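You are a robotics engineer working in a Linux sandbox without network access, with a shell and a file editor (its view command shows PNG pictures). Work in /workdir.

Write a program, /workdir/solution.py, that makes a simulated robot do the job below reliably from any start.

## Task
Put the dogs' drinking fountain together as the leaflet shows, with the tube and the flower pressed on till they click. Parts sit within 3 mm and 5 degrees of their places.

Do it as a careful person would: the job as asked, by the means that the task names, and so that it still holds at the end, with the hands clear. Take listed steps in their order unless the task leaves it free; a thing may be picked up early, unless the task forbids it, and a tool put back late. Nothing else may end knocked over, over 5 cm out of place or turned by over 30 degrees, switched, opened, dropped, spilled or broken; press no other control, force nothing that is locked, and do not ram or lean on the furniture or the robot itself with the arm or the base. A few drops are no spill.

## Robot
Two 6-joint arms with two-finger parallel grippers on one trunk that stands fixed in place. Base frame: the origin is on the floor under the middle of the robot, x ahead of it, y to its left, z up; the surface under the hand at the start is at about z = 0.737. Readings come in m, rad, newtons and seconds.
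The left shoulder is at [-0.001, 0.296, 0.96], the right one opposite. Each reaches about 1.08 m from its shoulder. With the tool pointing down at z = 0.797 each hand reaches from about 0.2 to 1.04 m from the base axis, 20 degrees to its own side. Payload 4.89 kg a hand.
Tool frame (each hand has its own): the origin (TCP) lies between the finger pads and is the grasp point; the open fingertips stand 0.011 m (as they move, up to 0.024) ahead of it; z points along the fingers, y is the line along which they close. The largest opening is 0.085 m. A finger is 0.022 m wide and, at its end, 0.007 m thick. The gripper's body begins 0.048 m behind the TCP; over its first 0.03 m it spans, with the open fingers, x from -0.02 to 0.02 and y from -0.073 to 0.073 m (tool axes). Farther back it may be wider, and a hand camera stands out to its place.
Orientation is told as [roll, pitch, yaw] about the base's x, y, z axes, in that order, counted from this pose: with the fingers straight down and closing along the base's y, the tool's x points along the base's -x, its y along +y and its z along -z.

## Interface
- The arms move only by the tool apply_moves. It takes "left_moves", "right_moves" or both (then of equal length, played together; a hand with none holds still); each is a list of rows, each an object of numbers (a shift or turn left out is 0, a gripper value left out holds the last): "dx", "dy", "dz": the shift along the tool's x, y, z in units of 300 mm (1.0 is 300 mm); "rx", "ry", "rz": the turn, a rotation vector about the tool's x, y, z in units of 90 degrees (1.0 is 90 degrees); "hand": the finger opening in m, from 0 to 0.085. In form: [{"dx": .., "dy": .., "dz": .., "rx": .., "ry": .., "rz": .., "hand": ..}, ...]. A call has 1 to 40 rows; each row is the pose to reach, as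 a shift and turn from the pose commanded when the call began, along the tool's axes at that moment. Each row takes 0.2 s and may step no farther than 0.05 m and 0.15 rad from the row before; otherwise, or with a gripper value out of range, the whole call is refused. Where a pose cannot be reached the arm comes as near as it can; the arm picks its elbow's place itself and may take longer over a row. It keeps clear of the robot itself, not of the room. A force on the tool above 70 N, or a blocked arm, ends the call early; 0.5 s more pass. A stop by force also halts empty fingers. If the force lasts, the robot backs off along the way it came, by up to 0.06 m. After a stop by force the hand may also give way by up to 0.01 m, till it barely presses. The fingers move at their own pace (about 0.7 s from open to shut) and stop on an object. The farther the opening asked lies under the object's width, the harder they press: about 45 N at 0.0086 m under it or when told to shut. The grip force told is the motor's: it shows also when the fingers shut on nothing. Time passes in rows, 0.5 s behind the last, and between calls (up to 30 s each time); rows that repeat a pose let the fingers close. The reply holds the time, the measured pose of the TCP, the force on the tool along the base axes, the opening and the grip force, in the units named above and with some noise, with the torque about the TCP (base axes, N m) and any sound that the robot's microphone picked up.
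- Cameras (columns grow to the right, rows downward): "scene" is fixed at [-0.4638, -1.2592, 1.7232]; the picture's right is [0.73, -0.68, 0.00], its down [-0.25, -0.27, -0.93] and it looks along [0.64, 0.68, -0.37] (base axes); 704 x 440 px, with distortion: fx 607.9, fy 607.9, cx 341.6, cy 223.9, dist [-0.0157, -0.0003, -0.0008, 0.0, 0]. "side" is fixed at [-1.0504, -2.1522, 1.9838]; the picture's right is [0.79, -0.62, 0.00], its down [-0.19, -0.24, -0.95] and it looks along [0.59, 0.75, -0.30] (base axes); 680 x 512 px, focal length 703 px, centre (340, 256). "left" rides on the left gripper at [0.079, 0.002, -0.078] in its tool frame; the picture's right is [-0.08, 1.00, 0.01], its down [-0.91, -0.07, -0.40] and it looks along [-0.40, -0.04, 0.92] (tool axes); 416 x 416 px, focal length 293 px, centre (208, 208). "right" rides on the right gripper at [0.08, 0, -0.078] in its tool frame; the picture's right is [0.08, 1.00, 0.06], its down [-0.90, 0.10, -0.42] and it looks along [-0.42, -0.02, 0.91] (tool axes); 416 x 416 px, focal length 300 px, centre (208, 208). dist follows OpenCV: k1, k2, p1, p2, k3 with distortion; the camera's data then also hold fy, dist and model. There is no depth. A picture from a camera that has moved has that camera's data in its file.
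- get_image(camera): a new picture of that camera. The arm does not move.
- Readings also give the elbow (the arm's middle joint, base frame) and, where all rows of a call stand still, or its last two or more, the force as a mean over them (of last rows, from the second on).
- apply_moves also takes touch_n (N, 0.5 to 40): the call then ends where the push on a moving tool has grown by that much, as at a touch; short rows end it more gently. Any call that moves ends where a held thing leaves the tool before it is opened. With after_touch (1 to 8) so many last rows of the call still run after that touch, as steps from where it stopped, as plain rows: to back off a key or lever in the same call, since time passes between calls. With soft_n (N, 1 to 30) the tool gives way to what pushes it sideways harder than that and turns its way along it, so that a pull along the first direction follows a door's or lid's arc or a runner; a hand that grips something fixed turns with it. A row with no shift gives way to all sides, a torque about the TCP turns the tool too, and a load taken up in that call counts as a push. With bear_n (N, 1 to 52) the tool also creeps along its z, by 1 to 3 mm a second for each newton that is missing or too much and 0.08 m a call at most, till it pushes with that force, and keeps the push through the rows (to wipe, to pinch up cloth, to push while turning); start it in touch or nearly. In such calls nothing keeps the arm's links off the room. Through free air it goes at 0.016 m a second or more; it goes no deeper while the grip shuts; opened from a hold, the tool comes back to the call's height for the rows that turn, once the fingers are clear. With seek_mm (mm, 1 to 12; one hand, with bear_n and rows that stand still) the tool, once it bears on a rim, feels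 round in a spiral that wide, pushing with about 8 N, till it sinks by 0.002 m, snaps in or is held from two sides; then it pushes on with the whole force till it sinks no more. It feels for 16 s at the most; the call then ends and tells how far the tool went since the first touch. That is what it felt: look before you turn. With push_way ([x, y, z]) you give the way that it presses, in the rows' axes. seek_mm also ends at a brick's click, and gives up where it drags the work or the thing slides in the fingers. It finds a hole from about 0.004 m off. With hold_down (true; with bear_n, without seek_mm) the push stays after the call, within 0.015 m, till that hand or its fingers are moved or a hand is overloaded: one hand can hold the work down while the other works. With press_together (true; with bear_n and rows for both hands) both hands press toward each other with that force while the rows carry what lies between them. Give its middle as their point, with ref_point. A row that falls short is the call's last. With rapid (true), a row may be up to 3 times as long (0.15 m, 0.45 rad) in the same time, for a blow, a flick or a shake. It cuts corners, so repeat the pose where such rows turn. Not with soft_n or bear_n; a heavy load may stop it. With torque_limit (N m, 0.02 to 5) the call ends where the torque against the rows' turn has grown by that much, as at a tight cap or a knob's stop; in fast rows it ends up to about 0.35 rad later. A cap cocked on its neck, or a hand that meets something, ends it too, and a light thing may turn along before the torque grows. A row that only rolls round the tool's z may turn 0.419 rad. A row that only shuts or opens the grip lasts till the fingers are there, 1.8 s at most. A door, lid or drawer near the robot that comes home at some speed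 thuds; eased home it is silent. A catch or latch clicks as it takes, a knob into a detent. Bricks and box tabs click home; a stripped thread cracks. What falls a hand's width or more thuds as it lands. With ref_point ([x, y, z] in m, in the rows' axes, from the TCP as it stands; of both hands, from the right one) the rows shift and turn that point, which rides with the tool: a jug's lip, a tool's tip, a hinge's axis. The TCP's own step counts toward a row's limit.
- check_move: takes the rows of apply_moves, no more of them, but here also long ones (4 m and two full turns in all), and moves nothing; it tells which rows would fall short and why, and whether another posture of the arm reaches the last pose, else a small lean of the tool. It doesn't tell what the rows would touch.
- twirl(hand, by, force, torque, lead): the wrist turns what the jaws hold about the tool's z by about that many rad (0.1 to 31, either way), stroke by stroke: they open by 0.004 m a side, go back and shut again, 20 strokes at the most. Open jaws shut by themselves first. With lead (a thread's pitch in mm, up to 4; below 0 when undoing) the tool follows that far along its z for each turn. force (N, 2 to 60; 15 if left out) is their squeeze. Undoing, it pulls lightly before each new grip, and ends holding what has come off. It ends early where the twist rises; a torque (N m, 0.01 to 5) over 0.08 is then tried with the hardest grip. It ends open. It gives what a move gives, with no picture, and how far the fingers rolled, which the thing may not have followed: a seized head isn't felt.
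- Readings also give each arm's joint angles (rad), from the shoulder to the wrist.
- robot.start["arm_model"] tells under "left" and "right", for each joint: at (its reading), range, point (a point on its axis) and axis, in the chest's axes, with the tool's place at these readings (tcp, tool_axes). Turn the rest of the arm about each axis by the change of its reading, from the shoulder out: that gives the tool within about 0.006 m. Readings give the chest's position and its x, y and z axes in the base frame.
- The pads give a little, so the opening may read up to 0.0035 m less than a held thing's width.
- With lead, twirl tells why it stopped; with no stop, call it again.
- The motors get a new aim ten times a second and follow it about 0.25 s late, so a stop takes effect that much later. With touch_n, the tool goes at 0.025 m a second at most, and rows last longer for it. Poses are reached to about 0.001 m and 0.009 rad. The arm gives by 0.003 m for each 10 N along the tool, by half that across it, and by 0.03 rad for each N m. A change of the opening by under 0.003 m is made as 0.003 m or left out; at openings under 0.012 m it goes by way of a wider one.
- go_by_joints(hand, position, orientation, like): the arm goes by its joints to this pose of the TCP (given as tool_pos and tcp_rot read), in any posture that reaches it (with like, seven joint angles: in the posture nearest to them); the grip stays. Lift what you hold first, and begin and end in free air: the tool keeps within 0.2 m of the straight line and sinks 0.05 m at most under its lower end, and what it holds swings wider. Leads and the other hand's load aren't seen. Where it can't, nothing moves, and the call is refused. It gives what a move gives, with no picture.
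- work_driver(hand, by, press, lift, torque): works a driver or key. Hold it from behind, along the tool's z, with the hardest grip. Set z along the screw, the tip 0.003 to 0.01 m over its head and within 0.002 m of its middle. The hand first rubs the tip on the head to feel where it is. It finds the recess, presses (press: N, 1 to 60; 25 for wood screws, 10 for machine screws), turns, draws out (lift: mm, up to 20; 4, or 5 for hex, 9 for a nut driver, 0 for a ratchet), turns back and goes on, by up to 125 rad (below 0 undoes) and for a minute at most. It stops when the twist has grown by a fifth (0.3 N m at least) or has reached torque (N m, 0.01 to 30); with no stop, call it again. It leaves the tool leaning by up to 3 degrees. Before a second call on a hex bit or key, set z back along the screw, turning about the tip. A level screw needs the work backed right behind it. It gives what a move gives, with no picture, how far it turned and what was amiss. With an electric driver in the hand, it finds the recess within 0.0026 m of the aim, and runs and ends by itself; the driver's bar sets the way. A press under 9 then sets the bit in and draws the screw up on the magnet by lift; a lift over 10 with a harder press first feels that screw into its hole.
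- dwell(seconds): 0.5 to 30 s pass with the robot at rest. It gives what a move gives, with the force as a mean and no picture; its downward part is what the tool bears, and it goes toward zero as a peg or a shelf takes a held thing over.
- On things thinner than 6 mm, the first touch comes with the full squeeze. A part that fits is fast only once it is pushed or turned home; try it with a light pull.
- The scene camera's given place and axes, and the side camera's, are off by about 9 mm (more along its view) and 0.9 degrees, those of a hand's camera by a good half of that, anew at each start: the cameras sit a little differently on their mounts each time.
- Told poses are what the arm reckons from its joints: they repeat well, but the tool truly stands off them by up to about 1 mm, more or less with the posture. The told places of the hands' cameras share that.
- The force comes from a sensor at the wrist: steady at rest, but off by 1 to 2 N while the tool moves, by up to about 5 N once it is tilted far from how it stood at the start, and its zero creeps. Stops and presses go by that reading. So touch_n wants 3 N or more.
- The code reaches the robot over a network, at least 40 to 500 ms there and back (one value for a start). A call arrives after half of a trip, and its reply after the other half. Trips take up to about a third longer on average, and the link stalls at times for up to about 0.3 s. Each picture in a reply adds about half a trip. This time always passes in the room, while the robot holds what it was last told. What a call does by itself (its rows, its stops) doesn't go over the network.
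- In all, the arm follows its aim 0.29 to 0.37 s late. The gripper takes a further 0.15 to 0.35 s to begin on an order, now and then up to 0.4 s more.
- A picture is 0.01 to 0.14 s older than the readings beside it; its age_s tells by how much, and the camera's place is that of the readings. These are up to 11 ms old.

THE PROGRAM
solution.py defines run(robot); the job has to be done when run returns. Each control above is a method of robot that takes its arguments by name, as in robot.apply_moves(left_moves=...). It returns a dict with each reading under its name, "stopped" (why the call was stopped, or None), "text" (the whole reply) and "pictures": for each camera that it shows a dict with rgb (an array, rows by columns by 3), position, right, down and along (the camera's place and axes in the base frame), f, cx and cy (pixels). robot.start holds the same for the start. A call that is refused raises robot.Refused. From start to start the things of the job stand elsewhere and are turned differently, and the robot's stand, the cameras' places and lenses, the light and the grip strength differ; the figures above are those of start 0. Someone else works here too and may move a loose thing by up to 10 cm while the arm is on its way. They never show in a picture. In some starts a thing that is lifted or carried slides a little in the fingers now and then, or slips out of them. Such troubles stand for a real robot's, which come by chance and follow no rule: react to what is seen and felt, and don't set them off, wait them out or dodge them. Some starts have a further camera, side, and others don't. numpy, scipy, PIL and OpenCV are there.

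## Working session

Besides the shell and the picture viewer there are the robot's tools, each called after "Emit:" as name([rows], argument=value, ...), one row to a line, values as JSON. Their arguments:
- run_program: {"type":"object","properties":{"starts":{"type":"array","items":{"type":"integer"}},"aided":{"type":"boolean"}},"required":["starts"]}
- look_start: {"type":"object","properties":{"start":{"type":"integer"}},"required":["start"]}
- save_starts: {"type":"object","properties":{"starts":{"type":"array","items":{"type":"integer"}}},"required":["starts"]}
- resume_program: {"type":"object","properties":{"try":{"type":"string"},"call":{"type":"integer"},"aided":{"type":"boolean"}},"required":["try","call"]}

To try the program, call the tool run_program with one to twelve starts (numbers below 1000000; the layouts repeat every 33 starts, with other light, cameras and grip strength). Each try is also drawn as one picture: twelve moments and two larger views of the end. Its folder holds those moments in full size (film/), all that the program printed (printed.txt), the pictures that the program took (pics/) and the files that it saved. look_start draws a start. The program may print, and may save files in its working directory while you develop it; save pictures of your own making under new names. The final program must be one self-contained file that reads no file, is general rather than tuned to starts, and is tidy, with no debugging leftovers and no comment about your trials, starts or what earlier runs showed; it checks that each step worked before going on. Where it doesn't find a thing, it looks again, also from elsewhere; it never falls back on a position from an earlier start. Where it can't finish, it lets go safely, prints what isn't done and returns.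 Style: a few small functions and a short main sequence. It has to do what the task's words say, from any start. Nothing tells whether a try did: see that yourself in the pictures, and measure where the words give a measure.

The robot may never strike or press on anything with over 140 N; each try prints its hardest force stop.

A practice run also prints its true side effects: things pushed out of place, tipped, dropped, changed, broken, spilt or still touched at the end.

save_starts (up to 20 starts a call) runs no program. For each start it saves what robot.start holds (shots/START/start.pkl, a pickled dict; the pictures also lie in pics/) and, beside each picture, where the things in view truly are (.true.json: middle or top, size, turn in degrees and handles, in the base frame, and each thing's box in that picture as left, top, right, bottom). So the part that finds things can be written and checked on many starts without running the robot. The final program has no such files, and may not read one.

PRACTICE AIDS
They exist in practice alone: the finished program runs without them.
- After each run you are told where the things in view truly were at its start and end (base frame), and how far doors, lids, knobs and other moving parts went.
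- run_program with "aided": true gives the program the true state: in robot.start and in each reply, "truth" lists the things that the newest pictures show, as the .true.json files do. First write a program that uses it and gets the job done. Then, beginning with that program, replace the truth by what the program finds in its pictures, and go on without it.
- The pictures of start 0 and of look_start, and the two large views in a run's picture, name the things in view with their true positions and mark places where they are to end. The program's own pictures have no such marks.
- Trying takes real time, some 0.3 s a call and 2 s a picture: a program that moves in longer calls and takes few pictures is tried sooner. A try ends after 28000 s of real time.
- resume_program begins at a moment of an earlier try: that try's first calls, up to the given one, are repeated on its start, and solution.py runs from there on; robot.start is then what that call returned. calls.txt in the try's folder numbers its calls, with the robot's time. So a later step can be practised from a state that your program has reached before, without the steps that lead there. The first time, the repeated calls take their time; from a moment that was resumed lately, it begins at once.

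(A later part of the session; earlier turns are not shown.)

Emit:
run_program(starts=[55,56,57,58,59,60,61,62,63,64,65,68], aided=true)

```text
start 55: the program ran to its end; ended at 1029 s after 321 calls; force stops 0; side effects: none; picture: runs/023_start55/film.png
truly, at the start (base frame, m): fountain basin middle [0.856, -0.048, 0.785], turned 15.0 degrees; fountain pump middle [0.727, 0.202, 0.775], turned -70.0 degrees; foam sleeve middle [0.742, 0.283, 0.765], turned -111.0 degrees; filter holder middle [0.845, 0.202, 0.767], turned -100.0 degrees; carbon cartridge middle [0.639, -0.377, 0.754], turned -25.0 degrees; drinking dish middle [0.85, -0.286, 0.769], turned -162.0 degrees; riser tube middle [0.935, -0.374, 0.794], turned 143.0 degrees; flower spout middle [0.645, -0.237, 0.759], turned -16.0 degrees; pump parts board middle [0.82, 0.218, 0.751], turned -87.0 degrees; spout parts board middle [0.84, -0.297, 0.754], turned -86.0 degrees
truly, at the end (base frame, m): fountain basin middle [0.856, -0.048, 0.785], turned 15.0 degrees; fountain pump middle [0.857, -0.048, 0.773], turned -85.0 degrees; foam sleeve middle [0.857, -0.047, 0.772], turned -123.0 degrees; filter holder middle [0.845, 0.202, 0.767], turned -100.0 degrees; carbon cartridge middle [0.639, -0.377, 0.754], turned -25.0 degrees; drinking dish middle [0.85, -0.286, 0.769], turned -162.0 degrees; riser tube middle [0.875, -0.087, 0.759], turned -53.0 degrees; flower spout middle [0.645, -0.237, 0.759], turned -16.0 degrees; fountain leaflet middle [1.12, -0.016, 0.878], turned -85.0 degrees; spout parts board middle [0.84, -0.297, 0.754], turned -86.0 degrees; pump parts board middle [0.82, 0.218, 0.751], turned -87.0 degrees
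[call 94] Trouble: forced drop
[call 121] Trouble: the riser tube cannot be reached
[call 148] Trouble: the riser tube cannot be reached
[call 175] Trouble: the riser tube cannot be reached
[call 202] Trouble: the riser tube cannot be reached
[call 220] Trouble: the riser tube cannot be reached
[call 247] Trouble: the riser tube cannot be reached
[call 265] Trouble: the riser tube cannot be reached
[call 292] Trouble: the riser tube cannot be reached
[call 319] Trouble: the riser tube cannot be reached
[call 321] Stopped: a step failed again and again
[call 321] Not fitted: riser tube, filter holder, cartridge, drinking dish, flower

start 56: the program ran to its end; ended at 623 s after 319 calls; force stops 0; side effects: none; picture: runs/023_start56/film.png
truly, at the start (base frame, m): fountain basin middle [0.836, -0.206, 0.789], turned -99.0 degrees; fountain pump middle [0.772, -0.001, 0.779], turned 23.0 degrees; foam sleeve middle [0.828, 0.134, 0.769], turned -73.0 degrees; filter holder middle [0.839, -0.399, 0.771], turned -132.0 degrees; carbon cartridge middle [0.744, -0.546, 0.766], turned 129.0 degrees; drinking dish middle [0.929, 0.03, 0.773], turned 42.0 degrees; riser tube middle [0.865, -0.519, 0.798], turned 106.0 degrees; flower spout middle [0.574, -0.421, 0.763], turned 133.0 degrees; pump parts board middle [0.882, 0.022, 0.755], turned -111.0 degrees
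truly, at the end (base frame, m): fountain basin middle [0.836, -0.207, 0.789], turned -99.0 degrees; fountain pump middle [0.836, -0.207, 0.777], turned 100.0 degrees; foam sleeve middle [0.837, -0.207, 0.776], turned -105.0 degrees; filter holder middle [0.836, -0.208, 0.81], turned -131.0 degrees; carbon cartridge middle [0.837, -0.208, 0.809], turned 145.0 degrees; drinking dish middle [0.837, -0.208, 0.838], turned 13.0 degrees; riser tube middle [0.836, -0.207, 0.828], turned 122.0 degrees; flower spout middle [0.836, -0.207, 0.873], turned 91.0 degrees
[call 41] Trouble: the pump is not where it was
[call 71] Trouble: forced drop
[call 246] Trouble: forced drop
[call 319] The fountain is complete.

start 57: the program ran to its end; ended at 481 s after 214 calls; force stops 0; side effects: none; picture: runs/023_start57/film.png
truly, at the start (base frame, m): fountain basin middle [0.758, -0.158, 0.783], turned 165.0 degrees; fountain pump middle [0.833, 0.035, 0.773], turned -112.0 degrees; foam sleeve middle [0.82, 0.168, 0.763], turned 0.0 degrees; filter holder middle [0.946, 0.106, 0.765], turned 58.0 degrees; carbon cartridge middle [0.551, -0.38, 0.752], turned -10.0 degrees; drinking dish middle [0.839, -0.371, 0.767], turned 19.0 degrees; riser tube middle [0.889, -0.518, 0.792], turned 58.0 degrees; flower spout middle [0.72, -0.408, 0.765], turned 27.0 degrees; spout parts board middle [0.809, -0.418, 0.752], turned -81.0 degrees
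truly, at the end (base frame, m): fountain basin middle [0.758, -0.158, 0.783], turned 165.0 degrees; foam sleeve middle [0.759, -0.158, 0.77], turned -15.0 degrees; filter holder middle [0.758, -0.157, 0.804], turned 40.0 degrees; carbon cartridge middle [0.758, -0.157, 0.803], turned 21.0 degrees; drinking dish middle [0.758, -0.157, 0.832], turned 37.0 degrees; riser tube middle [0.758, -0.157, 0.822], turned 88.0 degrees; flower spout middle [0.758, -0.157, 0.868], turned 150.0 degrees
[call 175] Trouble: forced drop
[call 214] The fountain is complete.

start 58: the program ran to its end; ended at 900 s after 384 calls; force stops 0; side effects: none; picture: runs/023_start58/film.png
truly, at the start (base frame, m): fountain basin middle [0.777, -0.026, 0.776], turned -63.0 degrees; fountain pump middle [0.728, 0.181, 0.766], turned -46.0 degrees; foam sleeve middle [0.733, 0.284, 0.756], turned -20.0 degrees; filter holder middle [0.856, 0.27, 0.758], turned -30.0 degrees; carbon cartridge middle [0.585, -0.294, 0.745], turned 48.0 degrees; drinking dish middle [0.863, -0.256, 0.76], turned 68.0 degrees; riser tube middle [0.949, -0.357, 0.785], turned 5.0 degrees; flower spout middle [0.675, -0.303, 0.75], turned -109.0 degrees; spout parts board middle [0.845, -0.281, 0.745], turned -77.0 degrees; pump parts board middle [0.823, 0.251, 0.742], turned -88.0 degrees
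truly, at the end (base frame, m): fountain basin middle [0.778, -0.026, 0.776], turned -63.0 degrees; fountain pump middle [0.778, -0.026, 0.764], turned -61.0 degrees; foam sleeve middle [0.778, -0.027, 0.763], turned -90.0 degrees; filter holder middle [0.778, -0.026, 0.797], turned -61.0 degrees; carbon cartridge middle [0.778, -0.026, 0.796], turned 65.0 degrees; drinking dish middle [0.779, -0.027, 0.825], turned 83.0 degrees; riser tube middle [0.778, -0.026, 0.815], turned 44.0 degrees; flower spout middle [0.778, -0.026, 0.86], turned -89.0 degrees
truly, parts that move: pink gift box right front ear turns from 90 (shut) to 0 (open) degrees: -0 at the start, -0 to -0 on the way, -0 at the end
[call 73] Trouble: forced drop
[call 97] Trouble: the foam sleeve is not where it was
[call 119] Trouble: the foam sleeve is not where it was
[call 143] Trouble: the foam sleeve is not where it was
[call 165] Trouble: the foam sleeve is not where it was
[call 236] Trouble: forced drop
[call 384] The fountain is complete.

start 59: the program ran to its end; ended at 698 s after 322 calls; force stops 0; side effects: none; picture: runs/023_start59/film.png
truly, at the start (base frame, m): fountain basin middle [0.804, 0.078, 0.783], turned 35.0 degrees; fountain pump middle [0.616, 0.33, 0.773], turned 86.0 degrees; foam sleeve middle [0.662, 0.415, 0.763], turned -104.0 degrees; filter holder middle [0.744, 0.308, 0.765], turned -1.0 degrees; carbon cartridge middle [0.767, -0.243, 0.76], turned -85.0 degrees; drinking dish middle [0.844, -0.142, 0.767], turned -177.0 degrees; riser tube middle [0.925, -0.243, 0.792], turned -172.0 degrees; flower spout middle [0.55, -0.151, 0.757], turned 53.0 degrees; pump parts board middle [0.719, 0.341, 0.749], turned -105.0 degrees
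truly, at the end (base frame, m): fountain basin middle [0.804, 0.078, 0.783], turned 35.0 degrees; fountain pump middle [0.804, 0.077, 0.771], turned 71.0 degrees; foam sleeve middle [0.804, 0.077, 0.77], turned -117.0 degrees; filter holder middle [0.804, 0.077, 0.804], turned -17.0 degrees; carbon cartridge middle [0.804, 0.077, 0.803], turned -128.0 degrees; drinking dish middle [0.804, 0.077, 0.832], turned -172.0 degrees; riser tube middle [0.804, 0.077, 0.822], turned -142.0 degrees; flower spout middle [0.804, 0.077, 0.868], turned 31.0 degrees
truly, parts that move: pink gift box right front ear turns from 90 (shut) to 0 (open) degrees: -0 at the start, -0 to -0 on the way, -0 at the end; pink gift box right inner wall turns from 90 (shut) to 0 (open) degrees: 0 at the start, 0 to 0 on the way, 0 at the end
[call 72] Trouble: forced drop
[call 168] Trouble: stopped in row 7 (right hand): the held thing left the tool; the commanded pose is now the measured one
[call 221] Trouble: forced drop
[call 251] Trouble: stopped in row 7 (right hand): the held thing left the tool; the commanded pose is now the measured one
[call 322] The fountain is complete.

start 60: the program ran to its end; ended at 770 s after 316 calls; force stops 0; side effects: none; picture: runs/023_start60/film.png
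truly, at the start (base frame, m): fountain basin middle [0.892, -0.213, 0.783], turned -104.0 degrees; fountain pump middle [0.783, 0.041, 0.773], turned -32.0 degrees; foam sleeve middle [0.774, 0.116, 0.763], turned 96.0 degrees; filter holder middle [0.874, -0.423, 0.765], turned 82.0 degrees; carbon cartridge middle [0.641, -0.413, 0.752], turned 91.0 degrees; drinking dish middle [0.91, 0.087, 0.767], turned 41.0 degrees; riser tube middle [0.894, -0.55, 0.792], turned -124.0 degrees; flower spout middle [0.756, -0.402, 0.765], turned 10.0 degrees; spout parts board middle [0.835, -0.443, 0.752], turned -91.0 degrees
truly, at the end (base frame, m): fountain basin middle [0.892, -0.213, 0.783], turned -104.0 degrees; fountain pump middle [0.891, -0.213, 0.771], turned -78.0 degrees; foam sleeve middle [0.891, -0.212, 0.77], turned 69.0 degrees; filter holder middle [0.891, -0.213, 0.804], turned 112.0 degrees; carbon cartridge middle [0.891, -0.212, 0.803], turned 40.0 degrees; drinking dish middle [0.891, -0.214, 0.832], turned 22.0 degrees; riser tube middle [0.891, -0.213, 0.822], turned -124.0 degrees; flower spout middle [0.891, -0.213, 0.867], turned 30.0 degrees
[call 93] Trouble: forced drop
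[call 164] Trouble: forced drop
[call 212] Trouble: forced drop
[call 316] The fountain is complete.

start 61: the program ran to its end; ended at 484 s after 245 calls; force stops 0; side effects: none; picture: runs/023_start61/film.png
truly, at the start (base frame, m): fountain basin middle [0.883, -0.118, 0.783], turned -107.0 degrees; fountain pump middle [0.792, 0.079, 0.773], turned -61.0 degrees; foam sleeve middle [0.807, 0.246, 0.763], turned 154.0 degrees; filter holder middle [0.912, 0.139, 0.765], turned 72.0 degrees; carbon cartridge middle [0.581, -0.32, 0.752], turned 25.0 degrees; drinking dish middle [0.839, -0.34, 0.767], turned -123.0 degrees; riser tube middle [0.86, -0.457, 0.792], turned -129.0 degrees; flower spout middle [0.633, -0.422, 0.757], turned 165.0 degrees; spout parts board middle [0.818, -0.363, 0.752], turned -94.0 degrees
truly, at the end (base frame, m): fountain basin middle [0.883, -0.118, 0.783], turned -107.0 degrees; fountain pump middle [0.883, -0.117, 0.771], turned -76.0 degrees; filter holder middle [0.884, -0.117, 0.804], turned 50.0 degrees; carbon cartridge middle [0.883, -0.117, 0.803], turned 40.0 degrees; drinking dish middle [0.883, -0.117, 0.832], turned -97.0 degrees; riser tube middle [0.883, -0.117, 0.822], turned -98.0 degrees; flower spout middle [0.883, -0.117, 0.868], turned 149.0 degrees
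[call 126] Trouble: the filter holder is not where it was
[call 245] The fountain is complete.

start 62: the program ran to its end; ended at 419 s after 226 calls; force stops 0; side effects: none; picture: runs/023_start62/film.png
truly, at the start (base frame, m): fountain basin middle [0.873, -0.276, 0.781], turned -106.0 degrees; fountain pump middle [0.819, -0.025, 0.771], turned 12.0 degrees; foam sleeve middle [0.923, 0.087, 0.761], turned 177.0 degrees; filter holder middle [0.947, -0.052, 0.763], turned -108.0 degrees; carbon cartridge middle [0.726, -0.569, 0.758], turned -10.0 degrees; drinking dish middle [0.855, -0.535, 0.765], turned -83.0 degrees; riser tube middle [0.888, -0.645, 0.79], turned -146.0 degrees; flower spout middle [0.637, -0.415, 0.755], turned -61.0 degrees
truly, at the end (base frame, m): fountain basin middle [0.873, -0.276, 0.781], turned -106.0 degrees; fountain pump middle [0.874, -0.277, 0.769], turned -2.0 degrees; foam sleeve middle [0.874, -0.276, 0.768], turned 123.0 degrees; filter holder middle [0.874, -0.276, 0.802], turned -113.0 degrees; carbon cartridge middle [0.874, -0.276, 0.801], turned 23.0 degrees; drinking dish middle [0.874, -0.276, 0.83], turned -68.0 degrees; riser tube middle [0.874, -0.277, 0.821], turned -116.0 degrees; flower spout middle [0.874, -0.277, 0.866], turned -31.0 degrees
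[call 83] Trouble: the foam sleeve is not where it was
[call 226] The fountain is complete.

start 63: the program ran to its end; ended at 2084 s after 609 calls; force stops 0; side effects: none; picture: runs/023_start63/film.png
truly, at the start (base frame, m): fountain basin middle [0.751, -0.06, 0.784], turned -12.0 degrees; fountain pump middle [0.746, 0.127, 0.774], turned 107.0 degrees; foam sleeve middle [0.759, 0.287, 0.764], turned 36.0 degrees; filter holder middle [0.818, -0.282, 0.766], turned -148.0 degrees; carbon cartridge middle [0.713, -0.423, 0.761], turned 142.0 degrees; drinking dish middle [0.852, 0.196, 0.768], turned -110.0 degrees; riser tube middle [0.858, -0.386, 0.793], turned -41.0 degrees; flower spout middle [0.495, -0.232, 0.758], turned -42.0 degrees; spout parts board middle [0.791, -0.326, 0.753], turned -82.0 degrees; pump parts board middle [0.821, 0.202, 0.75], turned -94.0 degrees
truly, at the end (base frame, m): fountain basin middle [0.751, -0.06, 0.784], turned -12.0 degrees; fountain pump middle [0.75, -0.06, 0.772], turned 77.0 degrees; foam sleeve middle [0.75, -0.059, 0.771], turned 12.0 degrees; filter holder middle [0.817, -0.274, 0.766], turned -148.0 degrees; carbon cartridge middle [0.713, -0.416, 0.761], turned 142.0 degrees; drinking dish middle [0.852, 0.196, 0.768], turned -110.0 degrees; riser tube middle [0.787, -0.065, 0.757], turned -21.0 degrees; flower spout middle [0.495, -0.232, 0.758], turned -42.0 degrees; pump parts board middle [0.821, 0.202, 0.75], turned -94.0 degrees; fountain leaflet middle [1.073, -0.078, 0.876], turned -95.0 degrees; spout parts board middle [0.791, -0.318, 0.753], turned -82.0 degrees
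[call 93] Trouble: forced drop
[call 129] Trouble: the riser tube cannot be reached
[call 238] Trouble: the riser tube cannot be reached
[call 275] Trouble: the fingers missed the riser tube
[call 329] Trouble: the riser tube is not where it was
[call 383] Trouble: the riser tube cannot be reached
[call 440] Trouble: the fingers missed the riser tube
[call 488] Trouble: the riser tube is not where it was
[call 551] Trouble: the riser tube cannot be reached
[call 607] Trouble: the riser tube cannot be reached
[call 609] Stopped: a step failed again and again
[call 609] Not fitted: riser tube, filter holder, cartridge, drinking dish, flower

start 64: the program ran to its end; ended at 806 s after 361 calls; force stops 0; side effects: none; picture: runs/023_start64/film.png
truly, at the start (base frame, m): fountain basin middle [0.822, -0.019, 0.788], turned -105.0 degrees; fountain pump middle [0.826, 0.18, 0.778], turned 71.0 degrees; foam sleeve middle [0.837, 0.323, 0.768], turned 115.0 degrees; filter holder middle [0.9, -0.236, 0.77], turned 157.0 degrees; carbon cartridge middle [0.671, -0.312, 0.757], turned 90.0 degrees; drinking dish middle [0.939, 0.24, 0.772], turned 39.0 degrees; riser tube middle [0.963, -0.316, 0.797], turned -156.0 degrees; flower spout middle [0.671, -0.229, 0.762], turned -10.0 degrees
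truly, at the end (base frame, m): fountain basin middle [0.822, -0.019, 0.788], turned -105.0 degrees; fountain pump middle [0.821, -0.019, 0.776], turned 57.0 degrees; foam sleeve middle [0.821, -0.019, 0.775], turned 143.0 degrees; filter holder middle [0.822, -0.019, 0.809], turned 172.0 degrees; carbon cartridge middle [0.821, -0.018, 0.808], turned 28.0 degrees; drinking dish middle [0.821, -0.019, 0.837], turned 17.0 degrees; riser tube middle [0.821, -0.019, 0.827], turned -141.0 degrees; flower spout middle [0.821, -0.019, 0.872], turned -30.0 degrees
truly, parts that move: pink gift box right inner wall turns from 90 (shut) to 0 (open) degrees: 0 at the start, 0 to 0 on the way, 0 at the end; pink gift box right front ear turns from 90 (shut) to 0 (open) degrees: -0 at the start, -0 to -0 on the way, -0 at the end; pink gift box right outer wall turns from 90 (shut) to 0 (open) degrees: -0 at the start, -0 to -0 on the way, -0 at the end; pink gift box front wall turns from 90 (shut) to 0 (open) degrees: 0 at the start, 0 to 0 on the way, 0 at the end
[call 68] Trouble: forced drop
[call 166] Trouble: stopped in row 7 (right hand): the held thing left the tool; the commanded pose is now the measured one
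[call 195] Trouble: stopped in row 6 (right hand): the held thing left the tool; the commanded pose is now the measured one
[call 226] Trouble: forced drop
[call 279] Trouble: forced drop
[call 321] Trouble: the flower is not where it was
[call 361] The fountain is complete.

start 65: the program ran to its end; ended at 598 s after 276 calls; force stops 0; side effects: none; picture: runs/023_start65/film.png
truly, at the start (base frame, m): fountain basin middle [0.876, -0.296, 0.772], turned -23.0 degrees; fountain pump middle [0.874, -0.013, 0.762], turned 64.0 degrees; foam sleeve middle [0.846, -0.104, 0.752], turned 4.0 degrees; filter holder middle [0.969, -0.083, 0.754], turned -38.0 degrees; carbon cartridge middle [0.529, -0.468, 0.741], turned -110.0 degrees; drinking dish middle [0.793, -0.554, 0.756], turned 101.0 degrees; riser tube middle [0.834, -0.678, 0.781], turned -104.0 degrees; flower spout middle [0.675, -0.51, 0.754], turned 33.0 degrees
truly, at the end (base frame, m): fountain basin middle [0.876, -0.295, 0.772], turned -25.0 degrees; fountain pump middle [0.876, -0.296, 0.76], turned 103.0 degrees; foam sleeve middle [0.876, -0.295, 0.759], turned -15.0 degrees; filter holder middle [0.876, -0.295, 0.793], turned -70.0 degrees; carbon cartridge middle [0.877, -0.295, 0.792], turned -101.0 degrees; drinking dish middle [0.876, -0.296, 0.821], turned 119.0 degrees; riser tube middle [0.876, -0.296, 0.811], turned -74.0 degrees; flower spout middle [0.876, -0.296, 0.856], turned 90.0 degrees
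[call 48] Trouble: stopped in row 5 (right hand): the held thing left the tool; the commanded pose is now the measured one
[call 148] Trouble: forced drop
[call 236] Trouble: forced drop
[call 276] The fountain is complete.

start 68: the program ran to its end; ended at 464 s after 244 calls; force stops 0; side effects: none; picture: runs/023_start68/film.png
truly, at the start (base frame, m): fountain basin middle [0.802, -0.149, 0.782], turned -97.0 degrees; fountain pump middle [0.696, 0.091, 0.772], turned 72.0 degrees; foam sleeve middle [0.7, 0.204, 0.762], turned -67.0 degrees; filter holder middle [0.809, -0.366, 0.764], turned -89.0 degrees; carbon cartridge middle [0.518, -0.485, 0.751], turned -170.0 degrees; drinking dish middle [0.813, 0.151, 0.766], turned -119.0 degrees; riser tube middle [0.865, -0.476, 0.791], turned -138.0 degrees; flower spout middle [0.642, -0.339, 0.756], turned -103.0 degrees; pump parts board middle [0.785, 0.141, 0.748], turned -92.0 degrees; spout parts board middle [0.798, -0.398, 0.751], turned -97.0 degrees
truly, at the end (base frame, m): fountain basin middle [0.802, -0.149, 0.782], turned -97.0 degrees; fountain pump middle [0.803, -0.149, 0.77], turned 56.0 degrees; foam sleeve middle [0.802, -0.149, 0.769], turned -95.0 degrees; filter holder middle [0.803, -0.149, 0.803], turned -67.0 degrees; carbon cartridge middle [0.802, -0.148, 0.802], turned -124.0 degrees; drinking dish middle [0.803, -0.149, 0.831], turned -133.0 degrees; riser tube middle [0.803, -0.149, 0.822], turned -108.0 degrees; flower spout middle [0.803, -0.149, 0.867], turned -90.0 degrees
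truly, parts that move: pink gift box front wall turns from 90 (shut) to 0 (open) degrees: 0 at the start, 0 to 0 on the way, 0 at the end
[call 110] Trouble: the filter holder is not where it was
[call 139] Trouble: forced drop
[call 244] The fountain is complete.
```

```bash
cd /workdir; ls; cat dev/build.sh; wc -l dev/p*.py; ls runs | tail -5
```

```text
dev
pics
runs
shots
solution.py
start0
cd /workdir/dev; cat p1_vision.py p2_arm.py p3_task.py > clean.py; cat clean.py p9_debug.py > dbg.py
if [ "$1" = clean ]; then cp clean.py ../solution.py; else cp dbg.py ../solution.py; fi; python3 -c "import dbg"; date
  441 dev/p1_vision.py
  155 dev/p2_arm.py
  557 dev/p3_task.py
   85 dev/p9_debug.py
 1238 total
023_start62
023_start63
023_start64
023_start65
023_start68
```

```bash
cd /workdir; cat dev/p1_vision.py
```

```text
"""Puts the dogs' drinking fountain together in the order of its leaflet.

The hand cameras find each part by fitting its shape to the edges in their pictures. A part is gripped, measured
in the fingers, lowered onto the fountain by feel and looked at once more; the tube and the flower must also be
heard to click. A part that was moved or has slipped is searched for and taken anew.
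"""
from collections import namedtuple
from contextlib import suppress
from functools import cache
from itertools import product

import cv2
import numpy as np
from scipy.spatial.transform import Rotation

MM = 0.001
DEG = np.pi / 180
UP = np.array([0.0, 0.0, 1.0])
DOWN = np.diag([-1.0, 1.0, -1.0])
TABLE = 0.737       # rough height of the table top; the cameras measure it
BOARD = 8 * MM      # thickness of the boards that parts may stand on
ELBOW_ROOM = 0.47   # how far left of the basin a wrist is well clear of the wall
OVERSHOOT = 0.03    # how far past the fountain a wide part is held, so that the camera sees the basin's rim


# ---------------------------------------------------------------- parts

class Part:
    """A round part; lengths are given in mm and kept in m.

    rings: its shape as (inner radius, outer radius, bottom, top[, depth of petals]), upward from its foot
    hue, light: its colour's direction from grey in degrees, or else its range of log brightness against the table
    sure: the support from the pictures at which there is no need to search on
    grip: the width to hold, its height, the lowest height for a fingertip, and how far under the width to close
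    seat, entry: the height of its foot over the table when it is home, and where it first meets the fountain
    short: how far short of home it may stop and yet be on its way in
    mate: the part that it has to be centred on
    push: the opening of the fingers, and the height of their tips over its foot, to press it down
    steepest: the greatest tilt, in degrees, at which it can come to lie; a plain ring has no upside
    """

    def __init__(self, name, rings, hue=None, light=(-9, 9), sure=0.66, grip=(0, 0, 0, 0), seat=0, entry=0, short=2,
                 mate=None, push=(0, 0), clicks=False, steepest=160):
        self.name, self.hue, self.light, self.sure, self.mate, self.clicks = name, hue, light, sure, mate, clicks
        self.rings = np.array([(*ring, 0)[:5] for ring in rings]) * MM
        self.body = max(self.rings, key=lambda ring: (ring[1] ** 2 - ring[0] ** 2) * (ring[3] - ring[2]))
        self.radius = (self.rings[:, 1] + self.rings[:, 4]).max()
        self.height, self.wide, self.steepest = self.rings[:, 3].max(), self.radius > 0.05, steepest * DEG
        self.width, self.grip_height, self.grip_floor, self.squeeze = np.array(grip) * MM
        self.seat, self.entry, self.short, self.push_gap, self.push_height = np.array((seat, entry, short) + push) * MM
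        self.pose, self.astray, self.clicked, self.misses = None, False, False, 0


BASIN = Part('basin', ((80.5, 84, 5.5, 79.6), (72, 80.5, 10, 46.6), (0, 72, 6, 10), (22.3, 29, 10, 14.3)), hue=132)
PUMP = Part('pump', ((0, 21.4, 0.8, 30), (0, 4.3, 32, 42.5)), light=(-9, -0.25), sure=0.58,
            grip=(43, 22, 11, 9), seat=6, entry=15, push=(22, 31))
FOAM = Part('foam sleeve', ((22.1, 28.9, 0.8, 23.5),), hue=-85,
            grip=(58, 15, 5, 5), seat=14.5, entry=38, short=14, mate=PUMP, push=(46, 24), steepest=90)
TUBE = Part('riser tube', ((0, 7.4, 0, 72), (0, 5.3, 0, 0), (0, 4.3, 72, 81)), light=(-1.3, 0.35), sure=0.48,
            grip=(15, 58, 30, 15), seat=38, entry=50, short=4, mate=PUMP, push=(0, 82), clicks=True)
HOLDER = Part('filter holder', ((74, 78, 0, 14), (13, 74, 0, 4), (8, 13, 4, 27.5)),
              grip=(26, 20, 7, 10), seat=46.6, entry=120, mate=TUBE, push=(60, 4), steepest=60)
CARTRIDGE = Part('cartridge', ((13.5, 28.9, 0.8, 17.3),), hue=-172,
                 grip=(58, 12, 4.5, 10), seat=50.6, entry=120, mate=HOLDER, push=(36, 18), steepest=90)
DISH = Part('drinking dish', ((81.9, 85, 6.4, 13.5), (15, 81, 6.4, 9.7), (8, 15, 9.7, 31)),
            grip=(30, 24, 12.5, 11), seat=73.3, entry=120, mate=TUBE, push=(60, 10), steepest=60)
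FLOWER = Part('flower', ((5, 12.5, 0, 15), (0, 24.6, 15, 22.6, 2.6), (0, 9.1, 22.6, 25.8), (0, 2.6, 27.5, 28)),
              hue=8, sure=0.6, grip=(53, 19, 5, 12), seat=110, entry=120, short=5, mate=DISH, push=(0, 28),
              clicks=True, steepest=180)
LEAFLET = (PUMP, FOAM, TUBE, HOLDER, CARTRIDGE, DISH, FLOWER)


class Trouble(Exception):
    """A step did not work out."""


# ---------------------------------------------------------------- geometry

def frame(position=(0, 0, 0), axes=np.eye(3)):
    pose = np.eye(4)
    pose[:3, :3], pose[:3, 3] = axes, position
    return pose


def turn(vector):
    return Rotation.from_rotvec(vector).as_matrix()


def nudged(pose, step):
    """The pose shifted and turned along its own axes."""
    return pose @ frame(step[:3], turn(step[3:]))


def between(pose, other):
    """The step that nudges the pose into the other."""
    local = np.linalg.inv(pose) @ other
    return np.r_[local[:3, 3], Rotation.from_matrix(local[:3, :3]).as_rotvec()]


def shifted(pose, shift):
    return frame(shift) @ pose


def carried(pose, points):
    """Points given in the pose's frame, taken to the outer frame."""
    return points @ pose[:3, :3].T + pose[:3, 3]


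def unit(vectors):
    return vectors / (np.linalg.norm(vectors, axis=-1, keepdims=True) + 1e-12)


def apart(one, other):
    """The level distance between two poses."""
    return np.linalg.norm(one[:2, 3] - other[:2, 3])


def tilt(pose):
    return np.arccos(pose[2, 2].clip(-1, 1))


def best(finds):
    """Of pairs of pose and score, the one with the highest score."""
    return max(finds, key=lambda find: find[1], default=(None, 0))


def circle(radius, height, angles, petals=0.0):
    radius = radius + petals * np.cos(6 * angles)
    return np.c_[radius * np.cos(angles), radius * np.sin(angles), np.full(len(angles), height)]


def hidden(points, eye, part, margin=-0.3 * MM):
    """Which points the part hides from the eye; all in the part's frame."""
    ray = eye - points + 1e-9
    nearest = -(points[:, :2] * ray[:, :2]).sum(1) / (ray[:, :2] ** 2).sum(1)
    result = np.zeros(len(points), bool)
    for inner, outer, bottom, top, petals in part.rings:
        faces = (np.array([[bottom - margin], [top + margin]]) - points[:, 2]) / ray[:, 2]
        enter, leave = np.sort(faces, axis=0).clip(0, 1)
        x, y, _ = (points + np.array([enter, leave, nearest.clip(enter, leave)])[..., None] * ray).T
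        radii = np.hypot(x, y) - petals * np.cos(6 * np.arctan2(y, x))
        result |= (leave > enter) & (radii.min(1) < outer + margin) & (radii.max(1) > inner - margin)
    return result


def outline(part, eye, spacing):
    """Points and tangents of the part's edges as the eye sees them; all in the part's frame."""
    rims, points, tangents = set(), [], []
    for inner, outer, bottom, top, petals in part.rings:
        rims |= {(radius, height, wave) for radius, wave in ((inner, 0), (outer, petals))
                 for height in (bottom, top) if radius}
        if not petals and np.hypot(*eye[:2]) > outer:
            flanks = np.arctan2(eye[1], eye[0]) + np.array([-1, 1]) * np.arccos(outer / np.hypot(*eye[:2]))
            for height in np.arange(bottom + spacing, top - spacing / 2, spacing):
                points.append(circle(outer, height, flanks))
                tangents.append([UP, UP])
    for radius, height, petals in sorted(rims):
        angles = np.linspace(0, 2 * np.pi, int(3 + 6 * radius / (1 + radius / 0.06) / spacing), endpoint=False)
        points.append(circle(radius, height, angles, petals))
        tangents.append(unit(circle(radius, height, angles + 0.01, petals) - points[-1]))
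    points, tangents = np.vstack(points), np.vstack(tangents)
    shown = ~hidden(points, eye, part)
    return points[shown], tangents[shown]


def skin(part):
    """Points on the outside of the part."""
    return np.vstack([circle(outer, height, np.arange(0, 2 * np.pi, np.pi / (4 + outer // 0.01)))
                      for _, outer, bottom, top, _ in part.rings
                      for height in np.linspace(bottom, top, 2 + int((top - bottom) / 0.015))])


def fingertip(gap):
    """How far the fingertips stand ahead of the TCP at this opening."""
    return np.sqrt(0.057 ** 2 - (gap / 2 - 0.005) ** 2) - 0.0325


# ---------------------------------------------------------------- seeing

def sample(image, pixels, border=0):
    maps = pixels.astype(np.float32).reshape(-1, pixels.shape[-2], 2)
    values = cv2.remap(image, maps, None, cv2.INTER_LINEAR, borderValue=border)
    return values.reshape(pixels.shape[:-1] + image.shape[2:])


def camera_pose(picture):
    axes = np.array([picture['right'], picture['down'], picture['along']]).T
    return frame(picture['position'], Rotation.from_matrix(axes).as_matrix())


class View:
    """A hand camera's picture, with its edge directions and the pixels that the gripper leaves free."""

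    def __init__(self, picture, mount, correction, gap):
        told = camera_pose(picture)
        self.told, self.camera = told, told @ correction
        self.focal, self.centre = picture['f'], np.array([picture['cx'], picture['cy']]) - 0.5
        self.image = cv2.GaussianBlur(np.asarray(picture['rgb'], np.float32), (0, 0), 0.8)
        dx, dy = (0.7 * cv2.Scharr(np.sqrt(self.image + 3), -1, i, 1 - i) for i in (1, 0))
        xx, yy, xy = (dx * dx).sum(2), (dy * dy).sum(2), (dx * dy).sum(2)
        self.noise = float(np.sqrt(np.percentile(xx + yy, 40)) + 0.3)
        self.edges = np.dstack([xx - yy, 2 * xy]) / (xx + yy + (2.5 * self.noise) ** 2)[..., None]
        self.free = np.zeros(xx.shape, np.float32)
        self.free[4:-4, 4:-4] = 1
        self.tool, self.likeness = told @ np.linalg.inv(mount), cache(self.likeness)
        self.blank_gripper(self.tool, gap)

    def blank_gripper(self, tool, gap):
        """Marks the pixels that fingers and palm cover."""
        tip, pad = fingertip(gap), gap / 2 - MM
        sections = [(0.012, pad, pad + 0.013, tip + MM), (0.014, pad, pad + 0.023, tip - 0.036),
                    (0.019, pad, pad + 0.034, tip - 0.048), (0.02, 0.006, 0.07, -0.06)]
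        for side, pair in product((-1, 1), zip(sections, sections[1:])):
            self.blank(carried(tool, np.array([(x, side * y, z) for half, near, far, z in pair
                                               for x in (-half, half) for y in (near, far)])))
        self.blank(carried(tool, np.array(list(product((-0.021, 0.021), (-0.05, 0.05), (-0.046, -0.06))))))

    def blank(self, points):
        cv2.fillConvexPoly(self.free, cv2.convexHull(self.project(points).round().astype(np.int32)), 0)

    def project(self, points, camera=None):
        camera = self.camera if camera is None else camera
        local = (points - camera[:3, 3]) @ camera[:3, :3]
        return local[..., :2] / local[..., 2:].clip(0.005) * self.focal + self.centre

    def contour(self, part, pose, others=(), spacing=2.5 * MM):
        """The part's visible edge points in its own frame, with their normals in the picture."""
        eye = self.camera[:3, 3]
        points, tangents = outline(part, carried(np.linalg.inv(pose), eye), spacing)
        for other in others:
            into = np.linalg.inv(other.pose)
            shown = ~hidden(carried(into @ pose, points), carried(into, eye), other, MM)
            points, tangents = points[shown], tangents[shown]
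        along = self.project(carried(pose, points + tangents * 1e-4)) - self.project(carried(pose, points))
        return points, unit(along[:, ::-1] * (1, -1))

    def agreement(self, points, normals):
        """The summed fit of the picture's edges to these, and the number of them in sight."""
        if not len(normals):
            return np.zeros((2,) + points.shape[:-2])
        pixels = self.project(points)
        wanted = np.c_[normals[:, 0] ** 2 - normals[:, 1] ** 2, 2 * normals[:, 0] * normals[:, 1]]
        free = sample(self.free, pixels)
        return np.array([((sample(self.edges, pixels) * wanted).sum(-1) * free).sum(-1), free.sum(-1)])

    def likeness(self, part):
        """Which pixels have the part's colour, taking the table for grey."""
        logs = np.log(self.image + 4)
        light = logs.mean(2)
        tint = logs - light[..., None]
        red, green, blue = np.moveaxis(tint - np.median(tint[self.free > 0], axis=0), 2, 0)
        colour = red - green + 1j * (blue - (red + green) / 2)
        light -= np.median(light[self.free > 0])
        if part.hue is None:
            return np.float32((abs(colour) < 0.25) & (light > part.light[0]) & (light < part.light[1]))
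        return np.float32((abs(colour) > 0.18) & (abs(np.angle(colour / np.exp(1j * part.hue * DEG))) < 35 * DEG))

    def trace(self, part, pose, others, reach):
        """Pairs the part's edge points with the nearest strong edges within reach pixels."""
        points, normals = self.contour(part, pose, others)
        if not len(points):
            return points, normals, normals, np.zeros(0)
        pixels = self.project(carried(pose, points))
        steps = np.arange(-reach - 1, reach + 1.01, 0.2)
        lines = pixels[:, None] + steps[:, None] * normals[:, None]
        colours = sum(sample(self.image, lines + k * normals[:, None, ::-1] * (1, -1)) for k in (-1.5, 0, 1.5)) / 3
        slope, steps = np.linalg.norm(colours[:, 8:] - colours[:, :-8], axis=2) / 1.6, steps[5:-5]
        peaks = slope[:, 1:-1] * (slope[:, 1:-1] >= np.maximum(slope[:, 2:], slope[:, :-2]))
        strength = peaks ** 2 / (peaks ** 2 + (3 * self.noise) ** 2)
        peak = (strength * np.exp(-(steps / reach) ** 2)).argmax(1)
        pixels = pixels + steps[peak, None] * normals
        return points, normals, pixels, strength[np.arange(len(peak)), peak] * (sample(self.free, pixels) > 0.99)


def support(views, part, pose, others=(), shifts=np.zeros((1, 3)), spacing=2.5 * MM, enough=0.05):
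    """How well the pictures bear out the part at this pose, from 0 to 1, for each of the shifts.

    It is halved where only the length enough of its edges is in sight.
    """
    total = 0
    for view in views:
        points, normals = view.contour(part, pose, others, spacing)
        total = total + view.agreement(carried(pose, points) + shifts[:, None], normals)
    return total[0] / (total[1] + enough / spacing)


def grid(reach, step, heights=(0,)):
    line = np.arange(-reach, reach + step / 2, step)
    return np.array(list(product(line, line, heights)))


def robust_step(misfit, weights, drift, slack, scale):
    """A Gauss-Newton step that shrinks the misfit (px) and keeps drift + step within about slack."""
    errors = misfit(np.zeros(len(slack)))
    jacobian = np.array([(misfit(1e-6 * way) - errors) / 1e-6 for way in np.eye(len(slack))]).T
    step = np.zeros(len(slack))
    for _ in range(6):
        weighted = jacobian.T * 0.1 * weights / (1 + ((errors + jacobian @ step) / scale) ** 2)
        step = -np.linalg.solve(weighted @ jacobian + np.diag(slack ** -2.0), weighted @ errors + drift / slack ** 2)
    return step


def refine(views, part, pose, slack, others=(), reaches=(4, 3, 2, 1.5)):
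    """Fits the pose to the pictures' edges; slack is its freedom along and about its own axes."""
    drift = np.zeros(6)
    for reach in reaches:
        traces = [view.trace(part, pose, others, reach) for view in views]

        def misfit(step):
            return np.concatenate([((view.project(carried(nudged(pose, step), points)) - pixels) * normals).sum(1)
                                   for view, (points, normals, pixels, _) in zip(views, traces)])

        step = robust_step(misfit, np.concatenate([trace[3] for trace in traces]), drift, np.array(slack), reach / 4)
        pose, drift = nudged(pose, step), drift + step
    return pose


def freedom(sideways, height, lean=0.0, spin=0.0):
    """Slack for refine, from mm and degrees."""
    return np.array([sideways * MM] * 2 + [height * MM] + [lean * DEG] * 2 + [spin * DEG]) + 1e-6


def spins(part, pose):
    """The turns of the pose about its axis that look different."""
    return [nudged(pose, (0, 0, 0, 0, 0, spin * DEG)) for spin in (range(0, 60, 10) if part is FLOWER else (0,))]


def match(views, part, poses, shifts, slack, others=(), tries=3):
    """The part's best pose near any of the poses under any of the shifts, and its support."""
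    scores = np.array([support(views, part, pose, others, shifts, 4 * MM) for pose in poses])
    fits = [refine(views, part, shifted(poses[i], shifts[j]), slack, others)
            for i, j in zip(*np.unravel_index(np.argsort(-scores, None)[:tries], scores.shape))]
    return best((pose, support(views, part, pose, others)[0]) for pose in fits)


def settle(views, part, pose, others):
    """Like match, for a part that may lie askew, or the other way round, and is only roughly at this pose."""
    for tries in (1, 2):
        pose, _ = match(views, part, spins(part, pose), grid(0.002, 0.002, (-0.002, 0, 0.002)), freedom(5, 5, 8, 20),
                        others, tries)
        pose = max(pose, nudged(pose, (0, 0, part.body[2:4].sum(), np.pi, 0, 0)),
                   key=lambda end: (tilt(end) <= part.steepest, support(views, part, end, others, enough=2)[0]))
    return pose, support(views, part, pose, others)[0]


def body_points(part):
    """A few points inside the part's body."""
    inner, outer, bottom, top, _ = part.body
    points = circle(0.4 * inner + 0.6 * outer, 0, np.arange(10) * 2.4)
    points[:, 2] = np.linspace(bottom, top, 12)[1:-1]
    return points


def colour_share(views, part, pose, shifts=np.zeros((1, 3))):
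    """The share of the part's body that shows its colour if it is at this pose, for each of the shifts."""
    like = seen = 0
    for view in views:
        pixels = view.project(carried(pose, body_points(part)) + shifts[:, None])
        free = sample(view.free, pixels, 1)
        like, seen = like + (sample(view.likeness(part), pixels) * free).sum(1), seen + free.sum(1)
    return like / (seen + 1.5)


def search(views, part, middle, reach, heights, others=(), play=0.3):
    """The likeliest upright pose of the part near middle, and its support; play is the heights' doubt in mm."""
    tile, finds = grid(0.045, 0.003, heights), []
    for corner in middle + grid(np.ceil(reach / 0.09 - 0.5) * 0.09, 0.09):
        near = np.linalg.norm(corner + tile - middle, axis=1) < reach
        shifts = tile[near & (colour_share(views, part, frame(corner), tile) > 0.6)]
        if len(shifts):
            scores = support(views, part, frame(corner), others, shifts, 7 * MM)
            finds.append((frame(corner + shifts[scores.argmax()]), scores.max()))
    return best(match(views, part, spins(part, pose), grid(0.003, 0.0015), freedom(5, play, 0, 20), others, 1)
                for pose, _ in sorted(finds, key=lambda find: -find[1])[:8])


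def relief(spots, parts):
    """The height of the table, or of the upright parts on it, at the spots."""
    heights = spots[:, 2]
    for part in parts:
        radii = np.linalg.norm(spots[:, :2] - part.pose[:2, 3], axis=1)
        for inner, outer, _, top, _ in part.rings:
            heights = np.maximum(heights, (part.pose[2, 3] + top) * ((radii > inner - MM) & (radii < outer + MM)))
    return np.float32(heights)


def landings(part, spots, step, others):
    """For attitudes all round: the part's pose, and the shifts that rest it on what lies at each spot of a grid."""
    ground = relief(spots, others).reshape(round(len(spots) ** 0.5), -1).T.copy()
    for slope in np.arange(0, part.steepest + DEG, (10 if part.wide else 15) * DEG):
        for heading in np.linspace(0, 2 * np.pi, int(1.01 + 35 * np.sin(slope)), endpoint=False):
            axes = turn(heading * UP) @ turn((0, slope, 0))
            pose = frame(-axes[:, 2] * part.height / 2, axes)
            points = carried(pose, skin(part))
            heights = (sample(ground, (spots[:, None] - spots[0] + points)[..., :2] / step) - points[:, 2]).max(1)
            for level in spots[0, 2] + np.array([0, BOARD]):
                yield pose, np.c_[spots[:, :2], np.maximum(heights, level - points[:, 2].min())]


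def hunt(views, part, middle, reach, others):
    """Poses near middle, with their support and the best first, of a part that may have fallen any way up."""
    step = 2 * MM + reach / 100
    spots = middle + grid(reach, step)
    scores, poses, finds = np.zeros(len(spots)), np.zeros((len(spots), 4, 4)), []
    for pose, shifts in landings(part, spots, step, others):
        likely = np.flatnonzero(colour_share(views, part, pose, shifts) > 0.4)
        if len(likely):
            new = support(views, part, shifted(pose, middle), (), shifts[likely] - middle, 7 * MM)
            better = likely[new > scores[likely]]
            scores[likely] = np.maximum(scores[likely], new)
            poses[better] = pose
            poses[better, :3, 3] += shifts[better]
    while len(finds) < 40 and scores.max() > 0.05:
        top = scores.argmax()
        pose, score = settle(views, part, poses[top], others)
        slid = support(views, part, pose, others, np.outer((-12, -6, 6, 12), MM * pose[:3, 2])).mean()
        score = min(score, 0.2 + 2 * (score - slid))  # a mere straight edge would fit as well all along
        finds.append((pose, score * (colour_share(views, part, pose)[0] > 0.35)))
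        scores[np.linalg.norm(spots - spots[top], axis=1) < 2.3 * step] = 0
    return sorted(finds, key=lambda find: -find[1])


def solve_mount(views, sightings, guess, doubt):
    """The camera's true place on its bracket, and the basin's pose, from its sightings in the views."""
    prior = state = np.r_[np.zeros(6), guess[:3, 3]]
    slack = np.r_[[0.01] * 3, [0.02] * 3, [doubt] * 3]
    for reach in (2, 3, 2, 1.5):
        traces = [view.trace(BASIN, pose, (), reach) for view, pose in zip(views, sightings)]

        def misfit(step):
            new = state + step
            return np.concatenate([((view.project(points + new[6:], nudged(view.told, new[:6])) - pixels)
                                    * normals).sum(1) for view, (points, normals, pixels, _) in zip(views, traces)])

        for scale in (10, reach / 4):
            state = state + robust_step(misfit, np.concatenate([trace[3] for trace in traces]),
                                        state - prior, slack, scale)
        sightings = [frame(state[6:])] * len(views)
        for view in views:
            view.camera = nudged(view.told, state[:6])
    return nudged(np.eye(4), state[:6]), frame(state[6:])
```

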